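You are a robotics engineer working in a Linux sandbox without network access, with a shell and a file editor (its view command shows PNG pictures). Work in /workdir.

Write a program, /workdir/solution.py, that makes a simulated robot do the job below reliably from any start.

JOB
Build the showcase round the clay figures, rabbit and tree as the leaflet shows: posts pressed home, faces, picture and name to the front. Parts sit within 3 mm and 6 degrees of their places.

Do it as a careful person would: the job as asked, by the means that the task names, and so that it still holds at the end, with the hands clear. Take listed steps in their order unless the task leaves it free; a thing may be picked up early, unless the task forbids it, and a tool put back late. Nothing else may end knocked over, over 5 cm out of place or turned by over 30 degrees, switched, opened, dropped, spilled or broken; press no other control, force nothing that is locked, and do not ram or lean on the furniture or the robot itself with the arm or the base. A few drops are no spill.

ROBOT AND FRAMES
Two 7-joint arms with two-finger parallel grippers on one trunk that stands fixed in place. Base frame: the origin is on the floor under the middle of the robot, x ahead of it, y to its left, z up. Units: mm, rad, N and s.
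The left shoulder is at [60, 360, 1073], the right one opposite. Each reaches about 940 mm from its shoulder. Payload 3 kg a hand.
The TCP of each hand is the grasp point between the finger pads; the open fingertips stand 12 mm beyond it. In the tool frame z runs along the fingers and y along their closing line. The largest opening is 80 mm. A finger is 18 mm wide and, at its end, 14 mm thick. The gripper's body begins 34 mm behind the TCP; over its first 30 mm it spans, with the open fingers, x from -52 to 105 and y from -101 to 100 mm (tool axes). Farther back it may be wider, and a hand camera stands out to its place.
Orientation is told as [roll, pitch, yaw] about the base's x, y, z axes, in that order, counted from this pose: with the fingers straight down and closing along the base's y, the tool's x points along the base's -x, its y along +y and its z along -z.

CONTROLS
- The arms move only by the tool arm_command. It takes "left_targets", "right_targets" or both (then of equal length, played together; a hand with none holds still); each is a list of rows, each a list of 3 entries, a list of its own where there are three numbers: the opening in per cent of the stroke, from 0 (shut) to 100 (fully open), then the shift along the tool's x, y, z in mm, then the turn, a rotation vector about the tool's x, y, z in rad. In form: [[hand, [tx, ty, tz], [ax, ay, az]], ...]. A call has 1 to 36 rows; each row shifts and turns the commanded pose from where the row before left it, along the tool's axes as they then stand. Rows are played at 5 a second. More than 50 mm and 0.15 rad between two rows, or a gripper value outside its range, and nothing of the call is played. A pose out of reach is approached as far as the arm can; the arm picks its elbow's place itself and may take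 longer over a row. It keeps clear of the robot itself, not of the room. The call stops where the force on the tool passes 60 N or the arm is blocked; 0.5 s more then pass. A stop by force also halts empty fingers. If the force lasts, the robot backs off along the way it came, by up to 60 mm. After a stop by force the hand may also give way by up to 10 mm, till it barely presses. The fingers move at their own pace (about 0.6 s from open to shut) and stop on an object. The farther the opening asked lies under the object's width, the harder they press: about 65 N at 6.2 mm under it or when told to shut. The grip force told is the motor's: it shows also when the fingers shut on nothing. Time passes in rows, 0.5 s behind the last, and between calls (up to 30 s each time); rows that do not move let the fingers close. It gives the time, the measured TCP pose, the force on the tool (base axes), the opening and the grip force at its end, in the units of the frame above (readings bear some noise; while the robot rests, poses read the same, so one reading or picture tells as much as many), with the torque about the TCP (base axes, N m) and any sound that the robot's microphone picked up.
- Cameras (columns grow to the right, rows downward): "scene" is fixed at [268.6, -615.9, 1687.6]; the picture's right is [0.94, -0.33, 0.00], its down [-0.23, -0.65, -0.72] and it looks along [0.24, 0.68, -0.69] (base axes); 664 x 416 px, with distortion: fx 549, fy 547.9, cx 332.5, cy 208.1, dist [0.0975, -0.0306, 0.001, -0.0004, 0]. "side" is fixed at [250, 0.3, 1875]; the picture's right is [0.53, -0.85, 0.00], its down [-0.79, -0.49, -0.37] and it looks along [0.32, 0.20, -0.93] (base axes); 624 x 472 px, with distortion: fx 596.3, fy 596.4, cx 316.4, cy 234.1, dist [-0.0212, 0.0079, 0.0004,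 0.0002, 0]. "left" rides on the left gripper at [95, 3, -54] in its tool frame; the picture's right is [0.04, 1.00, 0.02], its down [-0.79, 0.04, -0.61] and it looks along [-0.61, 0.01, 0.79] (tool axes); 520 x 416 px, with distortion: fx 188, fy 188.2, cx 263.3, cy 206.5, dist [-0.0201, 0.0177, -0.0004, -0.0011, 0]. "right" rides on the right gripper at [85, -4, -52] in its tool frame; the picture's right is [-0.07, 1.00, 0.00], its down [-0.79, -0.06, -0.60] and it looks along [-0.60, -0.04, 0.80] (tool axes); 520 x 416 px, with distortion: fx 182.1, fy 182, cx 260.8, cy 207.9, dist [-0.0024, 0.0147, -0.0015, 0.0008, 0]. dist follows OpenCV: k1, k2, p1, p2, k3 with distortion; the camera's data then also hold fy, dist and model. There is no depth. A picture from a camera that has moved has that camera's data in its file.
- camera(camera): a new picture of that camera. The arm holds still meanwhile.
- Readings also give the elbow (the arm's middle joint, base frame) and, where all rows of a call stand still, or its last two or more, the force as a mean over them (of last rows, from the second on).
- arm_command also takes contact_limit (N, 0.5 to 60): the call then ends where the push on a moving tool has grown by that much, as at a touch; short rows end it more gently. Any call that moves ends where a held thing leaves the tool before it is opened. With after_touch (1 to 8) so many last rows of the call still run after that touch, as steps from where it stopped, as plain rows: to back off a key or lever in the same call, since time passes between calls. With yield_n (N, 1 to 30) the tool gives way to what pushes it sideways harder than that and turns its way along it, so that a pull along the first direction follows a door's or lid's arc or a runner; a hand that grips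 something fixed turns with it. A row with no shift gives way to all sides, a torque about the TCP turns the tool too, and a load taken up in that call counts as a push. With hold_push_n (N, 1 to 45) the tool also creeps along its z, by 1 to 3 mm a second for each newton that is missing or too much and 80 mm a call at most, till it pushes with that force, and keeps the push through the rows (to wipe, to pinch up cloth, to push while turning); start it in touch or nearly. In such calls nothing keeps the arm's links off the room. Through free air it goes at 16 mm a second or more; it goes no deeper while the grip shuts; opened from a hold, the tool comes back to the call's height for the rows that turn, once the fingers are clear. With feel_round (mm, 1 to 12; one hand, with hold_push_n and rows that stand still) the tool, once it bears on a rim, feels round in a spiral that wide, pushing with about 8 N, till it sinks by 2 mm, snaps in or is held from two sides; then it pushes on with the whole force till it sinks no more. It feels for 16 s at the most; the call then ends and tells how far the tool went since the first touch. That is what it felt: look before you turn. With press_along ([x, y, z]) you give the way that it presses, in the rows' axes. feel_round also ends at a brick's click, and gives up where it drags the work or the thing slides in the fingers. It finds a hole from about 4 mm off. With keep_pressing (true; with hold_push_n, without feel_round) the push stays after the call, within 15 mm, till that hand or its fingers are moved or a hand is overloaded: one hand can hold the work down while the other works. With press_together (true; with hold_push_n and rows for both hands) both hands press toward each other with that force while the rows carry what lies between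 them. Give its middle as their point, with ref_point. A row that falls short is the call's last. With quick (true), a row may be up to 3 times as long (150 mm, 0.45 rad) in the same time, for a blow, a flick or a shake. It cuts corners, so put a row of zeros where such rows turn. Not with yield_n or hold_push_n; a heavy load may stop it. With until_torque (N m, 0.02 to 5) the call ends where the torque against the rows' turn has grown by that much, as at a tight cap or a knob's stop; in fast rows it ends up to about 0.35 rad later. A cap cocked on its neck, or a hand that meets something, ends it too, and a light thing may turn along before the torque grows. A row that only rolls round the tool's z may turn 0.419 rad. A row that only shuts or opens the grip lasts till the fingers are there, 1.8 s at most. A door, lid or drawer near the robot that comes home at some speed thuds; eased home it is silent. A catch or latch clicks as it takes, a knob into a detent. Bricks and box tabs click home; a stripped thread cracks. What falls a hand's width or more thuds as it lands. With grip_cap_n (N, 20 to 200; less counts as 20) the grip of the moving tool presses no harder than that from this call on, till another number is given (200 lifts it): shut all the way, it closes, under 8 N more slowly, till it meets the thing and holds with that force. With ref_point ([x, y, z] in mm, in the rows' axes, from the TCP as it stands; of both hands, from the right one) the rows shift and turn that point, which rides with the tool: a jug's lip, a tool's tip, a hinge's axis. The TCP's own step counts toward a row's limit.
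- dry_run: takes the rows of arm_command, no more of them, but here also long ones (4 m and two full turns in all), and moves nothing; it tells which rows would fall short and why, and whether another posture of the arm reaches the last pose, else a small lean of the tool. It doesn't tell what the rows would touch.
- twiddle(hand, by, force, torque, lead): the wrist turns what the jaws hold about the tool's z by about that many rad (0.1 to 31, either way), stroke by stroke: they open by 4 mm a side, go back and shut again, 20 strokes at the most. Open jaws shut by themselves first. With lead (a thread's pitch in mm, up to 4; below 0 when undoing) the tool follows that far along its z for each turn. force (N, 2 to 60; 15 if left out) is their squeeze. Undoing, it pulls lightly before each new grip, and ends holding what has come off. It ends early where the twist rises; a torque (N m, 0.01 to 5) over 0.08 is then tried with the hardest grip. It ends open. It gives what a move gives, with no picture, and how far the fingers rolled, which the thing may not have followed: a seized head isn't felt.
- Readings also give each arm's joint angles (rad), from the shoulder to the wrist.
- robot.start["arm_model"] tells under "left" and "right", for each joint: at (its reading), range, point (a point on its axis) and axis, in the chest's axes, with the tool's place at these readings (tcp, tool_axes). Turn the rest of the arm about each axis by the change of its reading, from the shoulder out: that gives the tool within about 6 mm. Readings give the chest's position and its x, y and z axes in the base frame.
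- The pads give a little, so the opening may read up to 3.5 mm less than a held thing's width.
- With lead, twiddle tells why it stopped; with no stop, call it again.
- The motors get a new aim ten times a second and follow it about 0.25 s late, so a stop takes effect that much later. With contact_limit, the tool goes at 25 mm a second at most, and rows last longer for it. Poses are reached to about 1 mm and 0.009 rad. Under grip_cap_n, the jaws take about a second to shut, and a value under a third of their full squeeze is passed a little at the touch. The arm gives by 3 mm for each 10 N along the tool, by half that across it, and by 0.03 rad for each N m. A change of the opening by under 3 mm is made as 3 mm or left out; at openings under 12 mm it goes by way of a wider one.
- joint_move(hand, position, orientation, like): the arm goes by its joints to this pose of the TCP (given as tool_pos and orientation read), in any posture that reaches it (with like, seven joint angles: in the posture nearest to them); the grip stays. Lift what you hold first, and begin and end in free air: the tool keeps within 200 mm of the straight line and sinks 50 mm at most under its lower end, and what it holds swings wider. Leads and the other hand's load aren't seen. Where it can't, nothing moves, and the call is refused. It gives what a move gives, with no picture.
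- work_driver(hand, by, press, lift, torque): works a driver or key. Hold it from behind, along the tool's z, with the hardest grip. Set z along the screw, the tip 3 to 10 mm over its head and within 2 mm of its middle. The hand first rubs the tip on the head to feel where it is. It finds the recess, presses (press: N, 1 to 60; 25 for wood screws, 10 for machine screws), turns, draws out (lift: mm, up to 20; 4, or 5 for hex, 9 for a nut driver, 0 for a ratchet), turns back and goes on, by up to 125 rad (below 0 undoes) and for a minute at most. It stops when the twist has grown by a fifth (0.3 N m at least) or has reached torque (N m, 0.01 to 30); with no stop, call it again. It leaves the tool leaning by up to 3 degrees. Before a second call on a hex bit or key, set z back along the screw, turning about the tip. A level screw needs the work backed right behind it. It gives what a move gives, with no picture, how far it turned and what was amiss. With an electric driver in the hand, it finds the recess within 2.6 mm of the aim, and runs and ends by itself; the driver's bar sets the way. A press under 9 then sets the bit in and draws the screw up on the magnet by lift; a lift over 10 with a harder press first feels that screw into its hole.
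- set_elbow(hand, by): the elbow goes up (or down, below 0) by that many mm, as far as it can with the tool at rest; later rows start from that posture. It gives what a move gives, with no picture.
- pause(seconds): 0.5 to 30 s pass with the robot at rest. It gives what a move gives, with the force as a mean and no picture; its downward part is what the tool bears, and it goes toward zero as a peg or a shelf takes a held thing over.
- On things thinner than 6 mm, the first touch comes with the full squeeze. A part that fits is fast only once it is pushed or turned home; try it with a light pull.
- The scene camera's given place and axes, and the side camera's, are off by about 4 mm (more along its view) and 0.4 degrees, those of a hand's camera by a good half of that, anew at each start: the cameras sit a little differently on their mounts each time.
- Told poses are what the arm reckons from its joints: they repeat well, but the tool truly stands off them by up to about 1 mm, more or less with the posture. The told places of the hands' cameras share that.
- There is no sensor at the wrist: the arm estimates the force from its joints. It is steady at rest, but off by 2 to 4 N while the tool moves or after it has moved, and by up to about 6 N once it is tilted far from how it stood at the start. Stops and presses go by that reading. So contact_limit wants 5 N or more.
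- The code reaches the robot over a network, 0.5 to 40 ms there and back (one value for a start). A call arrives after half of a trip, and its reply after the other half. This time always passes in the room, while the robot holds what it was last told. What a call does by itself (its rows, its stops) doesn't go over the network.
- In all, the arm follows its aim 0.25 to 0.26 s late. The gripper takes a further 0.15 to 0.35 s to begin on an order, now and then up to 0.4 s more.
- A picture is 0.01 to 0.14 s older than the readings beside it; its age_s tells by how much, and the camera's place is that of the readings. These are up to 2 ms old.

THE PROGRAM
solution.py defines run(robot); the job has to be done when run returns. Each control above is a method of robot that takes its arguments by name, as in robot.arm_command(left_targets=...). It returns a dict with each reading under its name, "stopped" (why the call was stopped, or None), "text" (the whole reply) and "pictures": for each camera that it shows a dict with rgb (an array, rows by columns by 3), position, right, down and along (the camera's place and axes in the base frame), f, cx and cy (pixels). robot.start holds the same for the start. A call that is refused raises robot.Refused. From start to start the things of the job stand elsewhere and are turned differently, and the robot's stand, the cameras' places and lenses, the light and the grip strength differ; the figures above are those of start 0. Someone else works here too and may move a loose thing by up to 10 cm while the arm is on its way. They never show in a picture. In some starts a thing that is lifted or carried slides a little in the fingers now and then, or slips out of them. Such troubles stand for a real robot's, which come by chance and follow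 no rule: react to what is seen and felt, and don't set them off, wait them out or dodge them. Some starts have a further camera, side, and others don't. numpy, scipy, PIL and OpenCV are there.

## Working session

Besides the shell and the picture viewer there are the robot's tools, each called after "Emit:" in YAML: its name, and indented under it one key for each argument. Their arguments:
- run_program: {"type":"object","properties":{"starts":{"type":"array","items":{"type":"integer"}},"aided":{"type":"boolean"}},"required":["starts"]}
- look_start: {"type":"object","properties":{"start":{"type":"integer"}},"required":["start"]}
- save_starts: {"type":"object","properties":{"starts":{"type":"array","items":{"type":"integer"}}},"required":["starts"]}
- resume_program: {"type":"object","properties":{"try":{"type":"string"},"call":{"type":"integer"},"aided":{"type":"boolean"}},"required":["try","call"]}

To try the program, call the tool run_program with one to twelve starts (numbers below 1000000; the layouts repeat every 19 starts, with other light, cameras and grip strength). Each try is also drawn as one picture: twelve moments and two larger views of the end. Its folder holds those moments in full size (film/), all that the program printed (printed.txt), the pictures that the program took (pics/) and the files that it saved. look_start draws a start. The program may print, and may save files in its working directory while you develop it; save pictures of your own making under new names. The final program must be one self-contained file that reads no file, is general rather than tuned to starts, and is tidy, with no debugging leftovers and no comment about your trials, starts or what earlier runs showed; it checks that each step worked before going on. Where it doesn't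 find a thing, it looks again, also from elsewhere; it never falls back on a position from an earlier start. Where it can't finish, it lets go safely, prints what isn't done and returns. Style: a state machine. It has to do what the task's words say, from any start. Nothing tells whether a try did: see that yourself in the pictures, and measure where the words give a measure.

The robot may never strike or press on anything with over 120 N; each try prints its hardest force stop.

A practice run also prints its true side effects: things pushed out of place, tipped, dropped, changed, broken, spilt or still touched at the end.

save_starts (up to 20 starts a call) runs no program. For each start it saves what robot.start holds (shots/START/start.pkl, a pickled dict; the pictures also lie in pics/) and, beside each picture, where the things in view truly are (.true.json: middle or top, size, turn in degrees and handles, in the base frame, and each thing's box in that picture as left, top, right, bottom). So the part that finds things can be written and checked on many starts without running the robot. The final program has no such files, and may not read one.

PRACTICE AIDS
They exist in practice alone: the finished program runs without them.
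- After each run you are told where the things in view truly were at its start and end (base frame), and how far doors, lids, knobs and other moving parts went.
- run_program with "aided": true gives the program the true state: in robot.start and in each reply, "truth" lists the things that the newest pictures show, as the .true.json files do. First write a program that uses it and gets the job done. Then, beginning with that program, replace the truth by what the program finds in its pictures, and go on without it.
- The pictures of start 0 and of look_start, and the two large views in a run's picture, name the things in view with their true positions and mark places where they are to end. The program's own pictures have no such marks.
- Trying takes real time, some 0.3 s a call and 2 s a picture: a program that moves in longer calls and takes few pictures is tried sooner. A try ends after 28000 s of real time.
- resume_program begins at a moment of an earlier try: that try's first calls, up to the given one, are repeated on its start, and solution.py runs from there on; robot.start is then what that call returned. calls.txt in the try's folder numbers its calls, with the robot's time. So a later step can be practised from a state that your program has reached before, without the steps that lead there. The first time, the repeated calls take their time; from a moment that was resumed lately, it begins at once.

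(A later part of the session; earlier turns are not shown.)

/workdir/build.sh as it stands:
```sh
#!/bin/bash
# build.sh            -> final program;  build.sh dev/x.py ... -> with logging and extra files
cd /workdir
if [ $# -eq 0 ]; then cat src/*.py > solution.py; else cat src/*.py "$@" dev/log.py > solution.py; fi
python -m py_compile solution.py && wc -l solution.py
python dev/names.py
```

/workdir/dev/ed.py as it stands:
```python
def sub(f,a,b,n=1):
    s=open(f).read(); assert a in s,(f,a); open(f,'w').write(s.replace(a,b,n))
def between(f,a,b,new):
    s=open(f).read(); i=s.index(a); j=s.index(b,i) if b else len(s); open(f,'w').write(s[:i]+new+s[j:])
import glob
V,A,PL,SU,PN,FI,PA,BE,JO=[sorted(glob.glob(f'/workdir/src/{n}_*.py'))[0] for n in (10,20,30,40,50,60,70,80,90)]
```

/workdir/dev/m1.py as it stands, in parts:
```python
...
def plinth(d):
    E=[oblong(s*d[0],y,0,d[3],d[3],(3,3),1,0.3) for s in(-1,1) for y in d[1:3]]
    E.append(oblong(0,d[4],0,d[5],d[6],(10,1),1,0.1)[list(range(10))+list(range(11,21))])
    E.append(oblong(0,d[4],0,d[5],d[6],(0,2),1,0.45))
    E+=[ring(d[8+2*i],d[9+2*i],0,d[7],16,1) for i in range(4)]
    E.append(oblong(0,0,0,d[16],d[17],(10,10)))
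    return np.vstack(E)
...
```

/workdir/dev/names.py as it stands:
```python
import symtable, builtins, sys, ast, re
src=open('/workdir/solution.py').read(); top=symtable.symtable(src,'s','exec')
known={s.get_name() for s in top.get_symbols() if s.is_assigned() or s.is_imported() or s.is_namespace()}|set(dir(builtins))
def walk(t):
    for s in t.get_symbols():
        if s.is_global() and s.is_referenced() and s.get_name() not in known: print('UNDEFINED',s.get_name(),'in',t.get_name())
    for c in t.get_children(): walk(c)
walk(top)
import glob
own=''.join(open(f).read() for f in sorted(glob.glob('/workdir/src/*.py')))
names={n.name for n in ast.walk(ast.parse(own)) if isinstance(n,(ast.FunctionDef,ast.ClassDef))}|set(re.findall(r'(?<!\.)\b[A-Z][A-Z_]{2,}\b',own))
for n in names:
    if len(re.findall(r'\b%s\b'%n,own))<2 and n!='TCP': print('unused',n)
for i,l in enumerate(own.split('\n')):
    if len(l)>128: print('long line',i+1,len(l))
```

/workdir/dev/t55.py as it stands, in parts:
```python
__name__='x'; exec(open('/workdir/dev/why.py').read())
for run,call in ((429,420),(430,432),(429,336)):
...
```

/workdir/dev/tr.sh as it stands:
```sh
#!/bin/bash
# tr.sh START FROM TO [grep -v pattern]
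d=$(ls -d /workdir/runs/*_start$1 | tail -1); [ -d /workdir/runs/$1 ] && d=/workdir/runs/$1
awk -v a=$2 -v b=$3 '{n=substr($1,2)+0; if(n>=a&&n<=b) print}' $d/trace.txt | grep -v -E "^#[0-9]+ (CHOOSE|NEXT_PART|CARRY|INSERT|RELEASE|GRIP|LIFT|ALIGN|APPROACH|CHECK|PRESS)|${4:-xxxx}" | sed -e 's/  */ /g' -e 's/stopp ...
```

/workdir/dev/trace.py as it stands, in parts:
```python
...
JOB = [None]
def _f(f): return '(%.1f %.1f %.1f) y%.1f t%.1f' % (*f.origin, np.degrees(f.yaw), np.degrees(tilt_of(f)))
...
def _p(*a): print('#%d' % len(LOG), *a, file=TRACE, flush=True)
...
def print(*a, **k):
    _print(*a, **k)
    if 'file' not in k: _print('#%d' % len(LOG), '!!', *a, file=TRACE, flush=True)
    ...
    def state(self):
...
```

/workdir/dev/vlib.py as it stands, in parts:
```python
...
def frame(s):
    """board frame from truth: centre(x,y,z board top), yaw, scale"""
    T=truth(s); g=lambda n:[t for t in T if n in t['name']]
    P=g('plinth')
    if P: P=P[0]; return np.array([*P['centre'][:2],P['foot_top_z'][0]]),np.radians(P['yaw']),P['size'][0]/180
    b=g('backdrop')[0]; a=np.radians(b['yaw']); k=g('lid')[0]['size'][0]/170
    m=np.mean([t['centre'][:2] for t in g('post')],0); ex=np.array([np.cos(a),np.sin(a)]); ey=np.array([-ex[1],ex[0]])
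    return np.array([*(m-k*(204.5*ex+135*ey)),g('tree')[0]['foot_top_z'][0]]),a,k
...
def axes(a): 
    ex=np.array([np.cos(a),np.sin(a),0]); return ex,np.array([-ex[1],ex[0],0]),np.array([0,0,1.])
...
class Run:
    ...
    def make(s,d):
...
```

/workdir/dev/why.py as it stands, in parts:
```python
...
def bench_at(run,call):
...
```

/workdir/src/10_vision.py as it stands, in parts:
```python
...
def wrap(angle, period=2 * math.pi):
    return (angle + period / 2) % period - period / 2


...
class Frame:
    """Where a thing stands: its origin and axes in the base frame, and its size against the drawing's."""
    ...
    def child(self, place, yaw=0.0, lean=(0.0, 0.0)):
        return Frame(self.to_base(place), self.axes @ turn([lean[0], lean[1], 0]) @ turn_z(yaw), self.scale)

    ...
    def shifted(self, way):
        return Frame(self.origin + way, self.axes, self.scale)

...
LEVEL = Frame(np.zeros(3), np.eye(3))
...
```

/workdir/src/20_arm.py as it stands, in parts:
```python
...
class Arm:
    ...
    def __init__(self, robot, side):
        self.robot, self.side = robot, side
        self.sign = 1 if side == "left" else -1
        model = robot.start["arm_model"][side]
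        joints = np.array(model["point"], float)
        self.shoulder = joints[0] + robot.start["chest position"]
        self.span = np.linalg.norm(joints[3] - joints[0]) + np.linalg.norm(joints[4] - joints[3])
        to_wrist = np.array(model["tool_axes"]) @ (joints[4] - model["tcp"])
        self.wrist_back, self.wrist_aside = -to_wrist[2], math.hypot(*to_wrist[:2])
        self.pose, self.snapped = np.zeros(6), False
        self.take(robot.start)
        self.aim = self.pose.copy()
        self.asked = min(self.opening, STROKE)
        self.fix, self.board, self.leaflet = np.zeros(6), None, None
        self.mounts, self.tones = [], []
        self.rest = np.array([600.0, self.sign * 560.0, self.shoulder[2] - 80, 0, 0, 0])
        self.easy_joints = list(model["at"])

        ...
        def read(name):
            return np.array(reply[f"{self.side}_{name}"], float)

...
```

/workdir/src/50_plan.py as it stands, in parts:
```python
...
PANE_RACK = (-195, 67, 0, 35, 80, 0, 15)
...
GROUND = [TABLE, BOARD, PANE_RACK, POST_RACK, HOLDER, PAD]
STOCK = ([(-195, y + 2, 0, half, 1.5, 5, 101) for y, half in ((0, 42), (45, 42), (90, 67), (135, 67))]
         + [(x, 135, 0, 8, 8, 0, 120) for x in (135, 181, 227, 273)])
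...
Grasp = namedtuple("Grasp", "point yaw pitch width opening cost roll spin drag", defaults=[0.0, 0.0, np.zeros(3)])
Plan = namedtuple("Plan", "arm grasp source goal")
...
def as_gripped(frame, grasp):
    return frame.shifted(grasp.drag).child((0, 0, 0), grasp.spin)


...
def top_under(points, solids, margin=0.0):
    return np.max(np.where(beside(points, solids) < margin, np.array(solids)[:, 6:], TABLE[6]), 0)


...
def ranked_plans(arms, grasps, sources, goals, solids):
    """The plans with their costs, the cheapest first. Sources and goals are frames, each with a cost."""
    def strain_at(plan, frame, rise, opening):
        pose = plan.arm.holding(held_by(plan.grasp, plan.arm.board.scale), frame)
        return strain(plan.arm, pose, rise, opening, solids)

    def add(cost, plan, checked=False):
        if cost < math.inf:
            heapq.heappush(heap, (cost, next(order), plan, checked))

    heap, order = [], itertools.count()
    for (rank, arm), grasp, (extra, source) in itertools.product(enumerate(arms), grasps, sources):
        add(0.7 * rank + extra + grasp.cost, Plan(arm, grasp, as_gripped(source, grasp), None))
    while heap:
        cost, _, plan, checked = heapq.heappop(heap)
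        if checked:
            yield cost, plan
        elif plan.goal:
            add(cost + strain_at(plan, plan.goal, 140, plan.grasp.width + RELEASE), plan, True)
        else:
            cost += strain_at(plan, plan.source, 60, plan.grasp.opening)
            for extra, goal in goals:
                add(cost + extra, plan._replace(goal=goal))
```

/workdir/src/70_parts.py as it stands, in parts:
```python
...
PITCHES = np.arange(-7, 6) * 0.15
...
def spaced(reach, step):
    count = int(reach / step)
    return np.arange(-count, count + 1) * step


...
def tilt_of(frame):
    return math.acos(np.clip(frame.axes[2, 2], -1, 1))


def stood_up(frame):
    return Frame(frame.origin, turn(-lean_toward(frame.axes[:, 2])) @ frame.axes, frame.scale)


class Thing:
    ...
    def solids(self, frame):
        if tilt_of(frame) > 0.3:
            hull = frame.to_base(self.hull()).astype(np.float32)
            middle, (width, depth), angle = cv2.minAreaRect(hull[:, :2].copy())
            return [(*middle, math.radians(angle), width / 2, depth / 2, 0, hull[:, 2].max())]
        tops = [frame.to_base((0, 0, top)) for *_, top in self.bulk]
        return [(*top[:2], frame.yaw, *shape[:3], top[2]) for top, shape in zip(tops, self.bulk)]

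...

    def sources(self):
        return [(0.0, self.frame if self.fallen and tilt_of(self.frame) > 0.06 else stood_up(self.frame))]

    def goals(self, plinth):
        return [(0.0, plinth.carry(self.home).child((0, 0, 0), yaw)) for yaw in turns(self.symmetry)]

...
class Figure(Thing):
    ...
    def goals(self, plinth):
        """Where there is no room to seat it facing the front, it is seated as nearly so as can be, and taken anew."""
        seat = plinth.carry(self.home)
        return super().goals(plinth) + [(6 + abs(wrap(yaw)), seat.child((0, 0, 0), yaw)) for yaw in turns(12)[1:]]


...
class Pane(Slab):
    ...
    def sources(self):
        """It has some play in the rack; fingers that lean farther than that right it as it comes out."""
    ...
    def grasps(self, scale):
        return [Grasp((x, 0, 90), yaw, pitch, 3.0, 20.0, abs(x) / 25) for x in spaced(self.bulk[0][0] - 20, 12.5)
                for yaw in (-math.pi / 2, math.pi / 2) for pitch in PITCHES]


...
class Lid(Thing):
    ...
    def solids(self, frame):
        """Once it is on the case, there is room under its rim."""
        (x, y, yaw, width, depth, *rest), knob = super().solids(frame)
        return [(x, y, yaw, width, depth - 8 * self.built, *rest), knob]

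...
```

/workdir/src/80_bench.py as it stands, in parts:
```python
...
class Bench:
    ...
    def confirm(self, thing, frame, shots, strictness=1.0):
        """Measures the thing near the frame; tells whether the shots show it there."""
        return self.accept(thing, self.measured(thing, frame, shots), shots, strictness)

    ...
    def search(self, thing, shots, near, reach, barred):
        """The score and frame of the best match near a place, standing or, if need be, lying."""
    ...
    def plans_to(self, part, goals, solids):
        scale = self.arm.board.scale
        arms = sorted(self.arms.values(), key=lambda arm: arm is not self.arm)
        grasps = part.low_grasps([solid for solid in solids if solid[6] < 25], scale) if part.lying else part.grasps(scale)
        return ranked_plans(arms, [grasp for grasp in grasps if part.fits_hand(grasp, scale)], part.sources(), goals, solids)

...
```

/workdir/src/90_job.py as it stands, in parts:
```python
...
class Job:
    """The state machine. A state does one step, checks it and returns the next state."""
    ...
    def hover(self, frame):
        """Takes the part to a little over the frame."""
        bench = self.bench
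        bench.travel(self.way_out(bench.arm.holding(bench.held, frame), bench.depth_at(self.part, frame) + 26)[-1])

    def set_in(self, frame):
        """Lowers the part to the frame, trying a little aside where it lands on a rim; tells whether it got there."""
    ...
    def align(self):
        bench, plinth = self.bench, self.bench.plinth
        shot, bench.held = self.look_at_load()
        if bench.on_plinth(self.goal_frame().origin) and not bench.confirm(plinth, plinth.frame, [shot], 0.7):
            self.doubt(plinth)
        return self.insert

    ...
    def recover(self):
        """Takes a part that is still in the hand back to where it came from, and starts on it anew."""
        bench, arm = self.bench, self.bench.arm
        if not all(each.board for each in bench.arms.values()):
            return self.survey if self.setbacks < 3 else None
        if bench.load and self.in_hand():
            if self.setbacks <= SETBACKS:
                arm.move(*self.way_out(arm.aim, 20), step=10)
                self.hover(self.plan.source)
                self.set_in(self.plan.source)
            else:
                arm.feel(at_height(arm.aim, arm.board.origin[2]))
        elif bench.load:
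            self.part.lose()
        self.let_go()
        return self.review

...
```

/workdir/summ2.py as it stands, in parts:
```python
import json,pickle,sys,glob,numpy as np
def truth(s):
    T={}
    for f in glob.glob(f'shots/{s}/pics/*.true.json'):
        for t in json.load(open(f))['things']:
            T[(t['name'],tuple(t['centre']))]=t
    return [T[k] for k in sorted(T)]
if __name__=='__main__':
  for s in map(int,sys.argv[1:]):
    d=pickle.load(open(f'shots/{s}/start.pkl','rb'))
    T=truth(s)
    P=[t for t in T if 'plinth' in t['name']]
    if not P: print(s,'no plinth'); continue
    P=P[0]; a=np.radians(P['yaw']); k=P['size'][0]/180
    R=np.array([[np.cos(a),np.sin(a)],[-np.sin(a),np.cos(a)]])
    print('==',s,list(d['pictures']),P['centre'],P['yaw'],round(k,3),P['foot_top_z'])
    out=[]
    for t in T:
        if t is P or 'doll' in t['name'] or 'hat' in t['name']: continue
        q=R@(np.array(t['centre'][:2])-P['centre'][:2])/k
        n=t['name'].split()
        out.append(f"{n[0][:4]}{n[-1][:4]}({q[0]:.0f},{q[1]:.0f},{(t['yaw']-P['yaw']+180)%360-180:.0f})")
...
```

```bash
cd /workdir && cat > dev/mkresume.py <<'EOF'
# mkresume.py RUN CALL [last part index] -> dev/resume_state.py (job state at the SCAN/INSPECT that begins at that call)
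__name__='x'; exec(open('/workdir/dev/why.py').read())
import base64
run=sys.argv[1]; run=int(run) if run.isdigit() else run; call=int(sys.argv[2]); last=int(sys.argv[3]) if len(sys.argv)>3 else 13
R,b,part=bench_at(run,call); st=R.state(call); fr=lambda f:f and (f.origin.tolist(),f.axes.tolist(),float(f.scale))
A={}
for k,a in b.arms.items():
    ds=[d for d in R.info if d['side']==k and d['call']<call]
    A[k]=dict(board=fr(a.board),leaflet=fr(a.leaflet),fix=ds[-1]['fix'].tolist(),tone=R.make(ds[-1]).tone.tolist(),yaw=float(ds[-1]['pose'][3]) if k==st['arm'] else 0.)
S=dict(arms=A,arm=st['arm'],frames=[fr(p.frame) for p in b.parts],built=st['built'],plinth=fr(b.plinth.frame),stock=b.stock,last=last,start={k:v for k,v in R.start.items() if k in('arm_model','chest position')})
open('/workdir/dev/resume_state.py','w').write('''

import json
_S = json.loads(%r)
def _resumed_survey(self):
    b = self.bench; JOB[0] = self; F = lambda f: f and Frame(np.array(f[0]), np.array(f[1]), f[2])
    for k, a in b.arms.items():
        s = _S['arms'][k]; a.board, a.leaflet, a.fix, a.tones = F(s['board']), F(s['leaflet']), np.array(s['fix']), [np.array(s['tone'], np.float32)] * 2
        a.pose[3] = s['yaw'] + wrap(a.pose[3] - s['yaw']); a.aim = a.pose.copy()
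        _p('  ', a.side, a.board.origin, 'leaflet', _f(a.leaflet))
    b.arm, b.stock, b.plinth.frame = b.arms[_S['arm']], [tuple(s) for s in _S['stock']], F(_S['plinth'])
    for p, f, bu in zip(b.parts, _S['frames'], _S['built']): p.frame, p.built, p.clicked = F(f), bu, bu
    self.steps = [[p for p in step if b.parts.index(p) <= _S['last']] for step in self.steps]
    return self.scan
Job.survey = _resumed_survey
Job.finish = lambda self: None
_init = Job.__init__
def _resumed_init(self, robot):
    robot.start = {**_S['start'], **robot.pause(seconds=0.5)}; _init(self, robot)
Job.__init__ = _resumed_init
''' % json.dumps(S,default=lambda a:a.tolist()))
print(R.name,st['call'],st['state'])
EOF
python dev/mkresume.py 429 413 11; sed -n '412,416p' runs/024_start429/calls.txt | cut -c1-100; head -3 runs/024_start429/calls.txt | cut -c1-200
cat > dev/x1.py <<'EOF'

def _grasps(self, scale):
    return [Grasp((x, 0, 100), yaw, pitch, 3.0, 20.0, abs(x) / 25) for x in spaced(self.bulk[0][0] - 20, 12.5)
            for yaw in (-math.pi / 2, math.pi / 2) for pitch in PITCHES]
Pane.grasps = _grasps
def _sources(self):
    def leant(lean):
        play = np.clip(lean, -0.07, 0.07)
        top = stood_up(self.frame).child((0, 0, 0), 0, (play, 0)).child((0, 0, 94), 0, (lean - play, 0))
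        return top.child((0, 0, -94))
    return [(15 * abs(lean), leant(lean)) for lean in spaced(0.43, 0.07)]
Pane.sources = _sources
EOF
./build.sh dev/trace.py dev/resume_state.py dev/x1.py
```

```text
024_start429 413 inspect
412 824.8 s arm_command
413 824.8 s camera
414 828.9 s arm_command
415 828.9 s camera
416 832.3 s arm_command
1 3.5 s arm_command
2 7.0 s arm_command
3 11.1 s arm_command
2172 solution.py
```

Emit:
resume_program:
  try: "024_start429"
  call: 413
  aided: true

```text
start 429: the program ran to its end; ended at 878 s after 29 calls; force stops 0; side effects: none; picture: runs/025_start429/film.png
truly, at the start (base frame, mm): pink clay figure middle [829.0, 0.0, 786.0], turned 97.0 degrees; purple clay figure middle [719.0, 171.0, 786.0], turned 73.0 degrees; green clay tree middle [674.0, 76.0, 788.0], turned 172.0 degrees; white clay rabbit middle [700.0, 129.0, 772.0], turned -112.0 degrees; painted blue backdrop middle [835.0, 101.0, 797.0], turned -102.0 degrees; wide clear pane middle [877.0, 92.0, 797.0], turned -102.0 degrees; narrow clear pane middle [789.0, 111.0, 797.0], turned -102.0 degrees; narrow clear pane middle [751.0, 119.0, 797.0], turned -102.0 degrees; showcase lid middle [635.0, -245.0, 769.0], turned 86.0 degrees; gold name plate middle [739.0, -270.0, 763.0], turned 78.0 degrees; grooved corner post middle [809.0, -216.0, 808.0], turned 78.0 degrees; grooved corner post middle [800.0, -259.0, 808.0], turned 78.0 degrees; grooved corner post middle [791.0, -302.0, 808.0], turned 78.0 degrees; grooved corner post middle [781.0, -345.0, 808.0], turned 78.0 degrees; oblong showcase plinth middle [710.0, -63.0, 758.0], turned -102.0 degrees; apple doll arm middle [909.0, 323.0, 757.0], turned -102.0 degrees
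truly, at the end (base frame, mm): pink clay figure middle [720.0, -24.0, 802.0], turned -103.0 degrees; purple clay figure middle [712.0, -63.0, 802.0], turned -103.0 degrees; green clay tree middle [731.0, -110.0, 804.0], turned -179.0 degrees; white clay rabbit middle [688.0, -101.0, 788.0], turned -101.0 degrees; painted blue backdrop middle [766.0, -74.0, 816.0], turned -102.0 degrees; wide clear pane middle [672.0, -55.0, 816.0], turned -102.0 degrees; narrow clear pane middle [703.0, -135.0, 816.0], turned -12.0 degrees; narrow clear pane middle [734.0, 6.0, 816.0], turned -12.0 degrees; showcase lid middle [635.0, -245.0, 769.0], turned 86.0 degrees; gold name plate middle [739.0, -269.0, 763.0], turned 78.0 degrees; grooved corner post middle [657.0, -125.0, 816.0], turned 78.0 degrees; grooved corner post middle [687.0, 16.0, 816.0], turned 78.0 degrees; grooved corner post middle [751.0, -145.0, 816.0], turned 78.0 degrees; grooved corner post middle [781.0, -4.0, 816.0], turned 78.0 degrees; oblong showcase plinth middle [710.0, -62.0, 758.0], turned -102.0 degrees; showcase work board middle [737.0, -73.0, 750.0], turned -102.0 degrees
Not done: lid, name plate
cpu 1 calls 29 shots 7
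```

```bash
cd /workdir && dev/tr.sh 429 0 100; python dev/mkresume.py 430 425 11; ./build.sh dev/trace.py dev/resume_state.py dev/x1.py
```

```text
#1 right [709.44 -63.34 747.54] leaflet (0.0 217.0 -12.0) y-4.0 t0.0
#1 left [709.46 -63.4 747.91] leaflet (0.0 217.0 -12.0) y-4.0 t0.0
#1 SCAN 
#5 measure wide pane 2 s0.43 (-195.9 135.8 3.0) y0.1 t4.2 d0.9 blue 0.12 | true (-196.6 139.7 2.2) y0 t5
#5 INSPECT wide pane t=831
#11 measure wide pane 3 s0.44 (-196.1 135.0 3.1) y0.1 t4.9 d0.8 blue -0.06 | true (-196.6 139.7 2.2) y0 t5
#12 plan left (np.float64(0.0), 0, 100) yaw -90 pitch 0.00 goal (-0.5 -39.9 22.0) y-0.1 t0.0 room [65.39 25.63] slack [31. 68.] twist [-0.68 -0.4 ]
#17 opening 4.4 of 3.0 force 20
#20 held wide pane s0.00 shift [-0. 0. 0.] turn [0. 0. 0.] (-196.8 166.5 52.0) y0.2 t24.0 | LIES t23 err [-0.6 -0.3 2.2]
#20 opening 1.6 of 3.0 force 46
#21 opening 1.6 of 3.0 force 46
#22 held wide pane s0.00 shift [-0. 0. 0.] turn [0. 0. 0.] (-0.3 -40.4 150.0) y-0.0 t0.3 | true (-0.3 -40.2 146.9) y0 t0
#22 measure plinth 1 s0.55 (-0.5 0.2 0.2) y-0.0 t0.0 d0.2 | true (-1.6 0.2 0.1) y0 t0
#24 play 7.0 h99.25 [ -0.56 -40.06 227.36] F [3.1 0. 1.1] g 1.6 
#26 play 7.0 h2.55 [ 0.09 -39.72 125.95] F [2.1 2. 5.4] g 1.6 
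#29 SCAN 
#29 !! Not done: lid, name plate
#29 !! cpu 1 calls 29 shots 7
024_start430 425 inspect
2172 solution.py
```

Emit:
resume_program:
  try: "024_start430"
  call: 425
  aided: true

```text
start 430: the program ran to its end; ended at 952 s after 30 calls; force stops 0; side effects: none; picture: runs/026_start430/film.png
truly, at the start (base frame, mm): pink clay figure middle [821.0, -93.0, 793.0], turned -5.0 degrees; purple clay figure middle [691.0, 47.0, 793.0], turned 172.0 degrees; green clay tree middle [676.0, -13.0, 796.0], turned 155.0 degrees; white clay rabbit middle [672.0, 94.0, 779.0], turned -109.0 degrees; painted blue backdrop middle [821.0, 24.0, 805.0], turned -100.0 degrees; wide clear pane middle [864.0, 17.0, 805.0], turned -100.0 degrees; narrow clear pane middle [779.0, 32.0, 805.0], turned -100.0 degrees; narrow clear pane middle [737.0, 40.0, 805.0], turned -100.0 degrees; showcase lid middle [625.0, -344.0, 777.0], turned -80.0 degrees; gold name plate middle [736.0, -347.0, 771.0], turned 80.0 degrees; grooved corner post middle [804.0, -292.0, 816.0], turned -102.0 degrees; grooved corner post middle [797.0, -335.0, 816.0], turned 80.0 degrees; grooved corner post middle [789.0, -378.0, 816.0], turned 80.0 degrees; grooved corner post middle [781.0, -421.0, 816.0], turned 80.0 degrees; oblong showcase plinth middle [701.0, -142.0, 766.0], turned -100.0 degrees; showcase work board middle [728.0, -152.0, 758.0], turned -100.0 degrees
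truly, at the end (base frame, mm): pink clay figure middle [713.0, -102.0, 810.0], turned -101.0 degrees; purple clay figure middle [705.0, -142.0, 810.0], turned -100.0 degrees; green clay tree middle [725.0, -189.0, 812.0], turned 153.0 degrees; white clay rabbit middle [683.0, -181.0, 796.0], turned -101.0 degrees; painted blue backdrop middle [759.0, -151.0, 823.0], turned -101.0 degrees; wide clear pane middle [665.0, -134.0, 823.0], turned -101.0 degrees; narrow clear pane middle [698.0, -213.0, 823.0], turned -11.0 degrees; narrow clear pane middle [725.0, -73.0, 823.0], turned -11.0 degrees; showcase lid middle [625.0, -344.0, 777.0], turned -80.0 degrees; gold name plate middle [736.0, -347.0, 771.0], turned 80.0 degrees; grooved corner post middle [745.0, -223.0, 823.0], turned -101.0 degrees; grooved corner post middle [679.0, -64.0, 823.0], turned 79.0 degrees; grooved corner post middle [652.0, -204.0, 823.0], turned 79.0 degrees; grooved corner post middle [772.0, -82.0, 823.0], turned 169.0 degrees; oblong showcase plinth middle [703.0, -142.0, 766.0], turned -101.0 degrees; showcase work board middle [728.0, -152.0, 758.0], turned -100.0 degrees
Not done: lid, name plate
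cpu 2 calls 30 shots 7
```

```bash
cd /workdir && dev/tr.sh 430 2 100
```

```text
#5 measure wide pane 2 s0.43 (-195.2 135.3 2.8) y-0.2 t4.6 d0.4 blue 0.11 | true (-195.7 139.3 2.1) y0 t5
#5 INSPECT wide pane t=894
#11 measure wide pane 3 s0.42 (-195.2 135.0 2.8) y0.2 t5.0 d0.2 blue 0.04 | true (-195.7 139.3 2.1) y0 t5
#13 plan right (np.float64(37.5), 0, 100) yaw 90 pitch 0.75 goal (-1.7 -37.5 22.0) y-0.0 t0.0 room [11.28 8.41] slack [ 23. 225.] twist [0.25 0.3 ]
#18 opening 2.5 of 3.0 force 20
#21 held wide pane s0.00 shift [-0. -0. 0.] turn [0. 0. 0.] (-195.3 141.7 45.8) y0.2 t8.0 | true (-195.4 134.4 45.4) y0 t8
#21 opening 1.9 of 3.0 force 46
#22 opening 1.9 of 3.0 force 46
#23 held wide pane s0.00 shift [-0. -0. 0.] turn [0. 0. 0.] (-2.3 -36.8 148.3) y-0.0 t0.1 | true (-2.2 -36.8 148.7) y0 t0
#23 measure plinth 1 s0.39 (-1.3 1.1 0.0) y-0.4 t0.0 d1.3 | true (-0.8 2.0 0.1) y-1 t0
#25 play 7.0 h98.84 [ 35.15 -39.1 225.67] F [-1.6 -1.4 1.3] g 1.9 
#27 play 7.0 h3.14 [ 35.14 -39.09 124.84] F [-0.6 -1. 0.1] g 1.9 
#30 SCAN 
#30 !! Not done: lid, name plate
#30 !! cpu 2 calls 30 shots 7
```

```bash
cd /workdir && cat > /tmp/e.py <<'EOF'
exec(open('/workdir/dev/ed.py').read())
sub(PN,'''    for (rank, arm), grasp, (extra, source) in itertools.product(enumerate(arms), grasps, sources):
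        add(0.7 * rank + extra + grasp.cost, Plan(arm, grasp, as_gripped(source, grasp), None))
''','''    for grasp in grasps:
        for (rank, arm), (extra, source) in itertools.product(enumerate(arms), sources(grasp)):
            add(0.7 * rank + extra + grasp.cost, Plan(arm, grasp, as_gripped(source, grasp), None))
''')
sub(PN,'Sources and goals are frames, each with a cost.','A grasp\'s sources and the goals are frames with costs.')
sub(BE,'part.sources(), goals','part.sources, goals')
sub(PA,'''    def sources(self):
        return [(0.0, self.frame if self.fallen and tilt_of(self.frame) > 0.06 else stood_up(self.frame))]
''','''    def sources(self, grasp):
        return [(0.0, self.frame if self.fallen and tilt_of(self.frame) > 0.06 else stood_up(self.frame))]

    def way_back(self, source, solids):
        """Where it is set down again if it does not get to its goal."""
        return source
''')
between(PA,'''    def sources(self):
        """It has some play''','''    def goals(self, plinth):
        """Where the posts''','''    def sources(self, grasp):
        """It has some play in the rack. Fingers that lean farther take only its very edge, so as not to prise at the rack."""
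        def leant(lean):
            play = np.clip(lean, -0.07, 0.07)
            return upright.child((0, 0, 0), 0, (play, 0)).child((0, 0, 94), 0, (lean - play, 0)).child((0, 0, -94))

        upright = stood_up(self.frame)
        return [(15 * abs(lean), leant(lean)) for lean in spaced(0.43 if grasp.point[2] > self.height else 0.08, 0.07)]

    def way_back(self, source, solids):
        """One that came out aslant goes back upright into a nearer slot, if one is free."""
        for y in SLOTS[1::-1]:
            slot = LEVEL.child((PANE_RACK[0], y, self.nest[1]), math.pi * round(source.yaw / math.pi))
            if tilt_of(source) > 0.1 and top_under(slot.origin[None], solids, 5)[0] <= PANE_RACK[6]:
                return slot
        return source.shifted(self.frame.origin - source.origin)

''')
sub(PA,'''        return [Grasp((x, 0, 90), yaw, pitch, 3.0, 20.0, abs(x) / 25) for x in spaced(self.bulk[0][0] - 20, 12.5)
                for yaw in''','''        return [Grasp((x, 0, z), yaw, pitch, 3.0, 20.0, cost + abs(x) / 25)
                for z, cost in ((90, 0.0), (99, 4.0)) for x in spaced(self.bulk[0][0] - 20, 12.5)
                for yaw in''')
sub(PN,'''STOCK = ([(-195, y + 2, 0, half, 1.5, 5, 101) for y, half in ((0, 42), (45, 42), (90, 67), (135, 67))]''',
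'''SLOTS = 0, 45, 90, 135
STOCK = ([(-195, y + 2, 0, half, 1.5, 5, 101) for y, half in zip(SLOTS, (42, 42, 67, 67))]''')
sub(JO,'''                self.hover(self.plan.source)
                self.set_in(self.plan.source)
''','''                self.part.frame = self.part.way_back(self.plan.source, bench.solids())
                self.hover(self.part.frame)
                self.set_in(self.part.frame)
''')
EOF
python /tmp/e.py && ./build.sh; export OMP_NUM_THREADS=1; (timeout 550 python dev/mock.py 11 4 6 201 > /tmp/a.txt 2>&1 & timeout 550 python dev/mock.py 12 31 202 220 > /tmp/b.txt 2>&1; wait); cat /tmp/a.txt /tmp/b.txt; ls shots | awk '{ if ($1%19==11||$1%19==12) printf "%s:%d ", $1, $1%19}'
python - <<'EOF'
import re,glob,numpy as np
X={}
for f in sorted(glob.glob('/workdir/runs/02[2-4]*/trace.txt')+glob.glob('/workdir/runs/019*/trace.txt')):
    part=None; st=None
    for l in open(f):
        m=re.match(r'#\d+ ([A-Z_]+) ?(.*?)( t=.*)?$',l.strip())
        if m:
            st=m.group(1)
            if st=='INSPECT': part=m.group(2)
        m=re.search(r'measure plinth 1 s(\S+) \((\S+) (\S+) \S+ .*true \((\S+) (\S+)',l)
        if m and st=='ALIGN':
            s,x,y,a,b=map(float,m.groups()); X.setdefault(part,[]).append((s,round(np.hypot(x-a,y-b),1),f.split('/')[3][9:]))
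for k,v in X.items(): print(k,len(v),' '.join('%.2f/%.1f/%s'%x for x in sorted(v)[:5]),'med',np.median([x[0] for x in v]),'maxerr',max(x[1] for x in v))
EOF
```

```text
2029 solution.py
11 cpu33 calls 366 pics 141 [rabbit l x0 z24 y38 p0.30 l0.00 r3.8 s46] [pink f r x0 z61 y240 p0.60 l0.00 r7.5 s23] [backdr r x50 z99 y90 p0.75 l0.00 r4.8 s11] [wide p l x0 z99 y-90 p0.00 l0.42 r24.0 s27] [name p r x0 z25 y0 p0.75 l0.00 r4.3 s204] The showcase is built.;  
4 cpu26 calls 343 pics 134 [rabbit l x0 z22 y210 p0.00 l0.00 r4.2 s119] [pink f l x0 z61 y188 p0.00 l0.00 r10.3 s19] The showcase is built.;  
6 cpu27 calls 344 pics 134 [rabbit r x-3 z23 y105 p-0.90 l0.00 r4.0 s13] The showcase is built.;  
201 cpu31 calls 367 pics 141 [rabbit l x0 z24 y38 p0.30 l0.00 r3.8 s46] [pink f r x0 z61 y240 p0.60 l0.00 r7.5 s23] [backdr r x50 z99 y90 p0.75 l0.00 r4.8 s11] [wide p l x0 z99 y-90 p0.15 l0.35 r22.6 s23] [name p r x0 z25 y0 p0.75 l0.00 r4.3 s204] The showcase is built.;  
12 cpu29 calls 345 pics 134 [backdr r x12 z90 y90 p0.75 l0.00 r2.2 s24] [wide p r x50 z90 y90 p0.60 l0.07 r4.9 s10] [name p r x0 z25 y0 p0.75 l0.00 r4.3 s253] The showcase is built.;  wide p/insert/post:-2 wide p/release/post:-2
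31 cpu28 calls 346 pics 134 [backdr r x12 z90 y90 p0.75 l0.00 r2.6 s24] [wide p r x50 z90 y90 p0.60 l0.07 r4.8 s10] [name p r x0 z25 y0 p0.75 l0.00 r4.2 s252] The showcase is built.;  wide p/insert/post:-2 wide p/release/post:-2
202 cpu29 calls 346 pics 134 [wide p r x37 z99 y90 p0.60 l0.21 r14.5 s22] [name p r x0 z25 y0 p0.75 l0.00 r4.2 s252] The showcase is built.;  
220 cpu34 calls 367 pics 141 [rabbit l x0 z24 y38 p0.30 l0.00 r3.8 s46] [pink f r x0 z61 y240 p0.60 l0.00 r7.5 s23] [backdr r x50 z99 y90 p0.75 l0.07 r4.8 s19] [wide p l x0 z99 y-90 p0.00 l0.42 r24.0 s27] [name p r x0 z25 y0 p0.75 l0.00 r4.3 s204] The showcase is built.;  backdr/insert/post:2 backdr/release/post:2
1000:12 11:11 12:12 200005:11 200006:12 201:11 202:12 220:11 31:12 50:12 rabbit 42 0.60/0.9/329 0.62/0.4/384 0.62/0.6/424 0.62/0.7/386 0.63/0.4/435 med 0.69 maxerr 1.8
tree 32 0.64/0.3/423 0.65/0.4/424 0.66/0.4/412 0.66/0.6/388 0.66/1.0/404 med 0.715 maxerr 1.3
pink figure 33 0.60/0.4/326 0.60/0.6/435 0.60/0.8/402 0.60/0.8/409 0.61/0.9/384 med 0.71 maxerr 1.5
purple figure 32 0.51/0.8/400 0.65/0.4/388 0.70/0.5/384 0.70/0.5/430 0.70/0.8/409 med 0.72 maxerr 1.6
post 121 0.44/2.4/422 0.50/1.9/402 0.55/1.1/384 0.58/0.7/402 0.58/0.8/326 med 0.7 maxerr 2.4
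backdrop 27 0.61/0.3/435 0.62/0.7/429 0.63/0.2/436 0.63/0.4/391 0.63/0.4/420 med 0.67 maxerr 1.6
narrow pane 51 0.49/1.1/430 0.54/0.9/384 0.55/0.1/435 0.55/1.0/434 0.56/0.6/420 med 0.62 maxerr 1.4
wide pane 25 0.27/6.1/429 0.46/0.4/414 0.47/0.4/435 0.48/0.9/400 0.49/0.6/434 med 0.55 maxerr 6.1
lid 24 0.24/0.4/413 0.40/0.5/413 0.41/0.4/400 0.41/0.5/424 0.44/0.6/414 med 0.515 maxerr 1.6
name plate 27 0.04/0.4/388 0.05/0.6/388 0.09/1.3/388 0.11/0.6/388 0.47/1.3/388 med 0.54 maxerr 1.4
```

```bash
cd /workdir && cat > /tmp/e.py <<'EOF'
exec(open('/workdir/dev/ed.py').read())
sub(PA,'((90, 0.0), (99, 4.0))','((90, 0.0), (99, 2.5))')
sub(JO,'bench.confirm(plinth, plinth.frame, [shot], 0.7)','bench.confirm(plinth, plinth.frame, [shot], 0.85)')
EOF
python /tmp/e.py && ./build.sh; export OMP_NUM_THREADS=1; (timeout 550 python dev/mock.py 12 50 200005 7 > /tmp/a.txt 2>&1 & timeout 550 python dev/mock.py 31 1000 200006 15 > /tmp/b.txt 2>&1; wait); cat /tmp/a.txt /tmp/b.txt | sed 's/\[name p[^]]*\]//; s/The showcase is built./ok/'; ./build.sh dev/trace.py
```

```text
2029 solution.py
12 cpu30 calls 345 pics 134 [backdr r x25 z99 y90 p0.75 l0.00 r6.3 s31] [wide p r x37 z99 y90 p0.60 l0.21 r14.1 s22]  ok;  
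50 cpu29 calls 346 pics 134 [backdr r x37 z99 y90 p0.60 l0.00 r6.2 s29] [wide p r x37 z99 y90 p0.60 l0.21 r14.5 s22]  ok;  
200005 cpu32 calls 367 pics 141 [rabbit l x0 z24 y38 p0.30 l0.00 r3.8 s46] [pink f r x0 z61 y240 p0.60 l0.00 r7.5 s23] [backdr r x50 z99 y90 p0.75 l0.07 r4.8 s19] [wide p l x0 z99 y-90 p0.00 l0.42 r24.0 s27]  ok;  backdr/insert/post:2 backdr/release/post:2
7 cpu24 calls 342 pics 134 ok;  
31 cpu30 calls 346 pics 134 [backdr r x37 z99 y90 p0.60 l0.00 r6.2 s29] [wide p r x37 z99 y90 p0.60 l0.21 r14.5 s22]  ok;  
1000 cpu29 calls 346 pics 134 [backdr r x37 z99 y90 p0.60 l0.00 r6.2 s28] [wide p r x37 z99 y90 p0.60 l0.21 r14.5 s22]  ok;  
200006 cpu28 calls 346 pics 134 [wide p r x37 z99 y90 p0.60 l0.21 r14.5 s22]  ok;  
15 cpu26 calls 339 pics 134 ok;  
2156 solution.py
```

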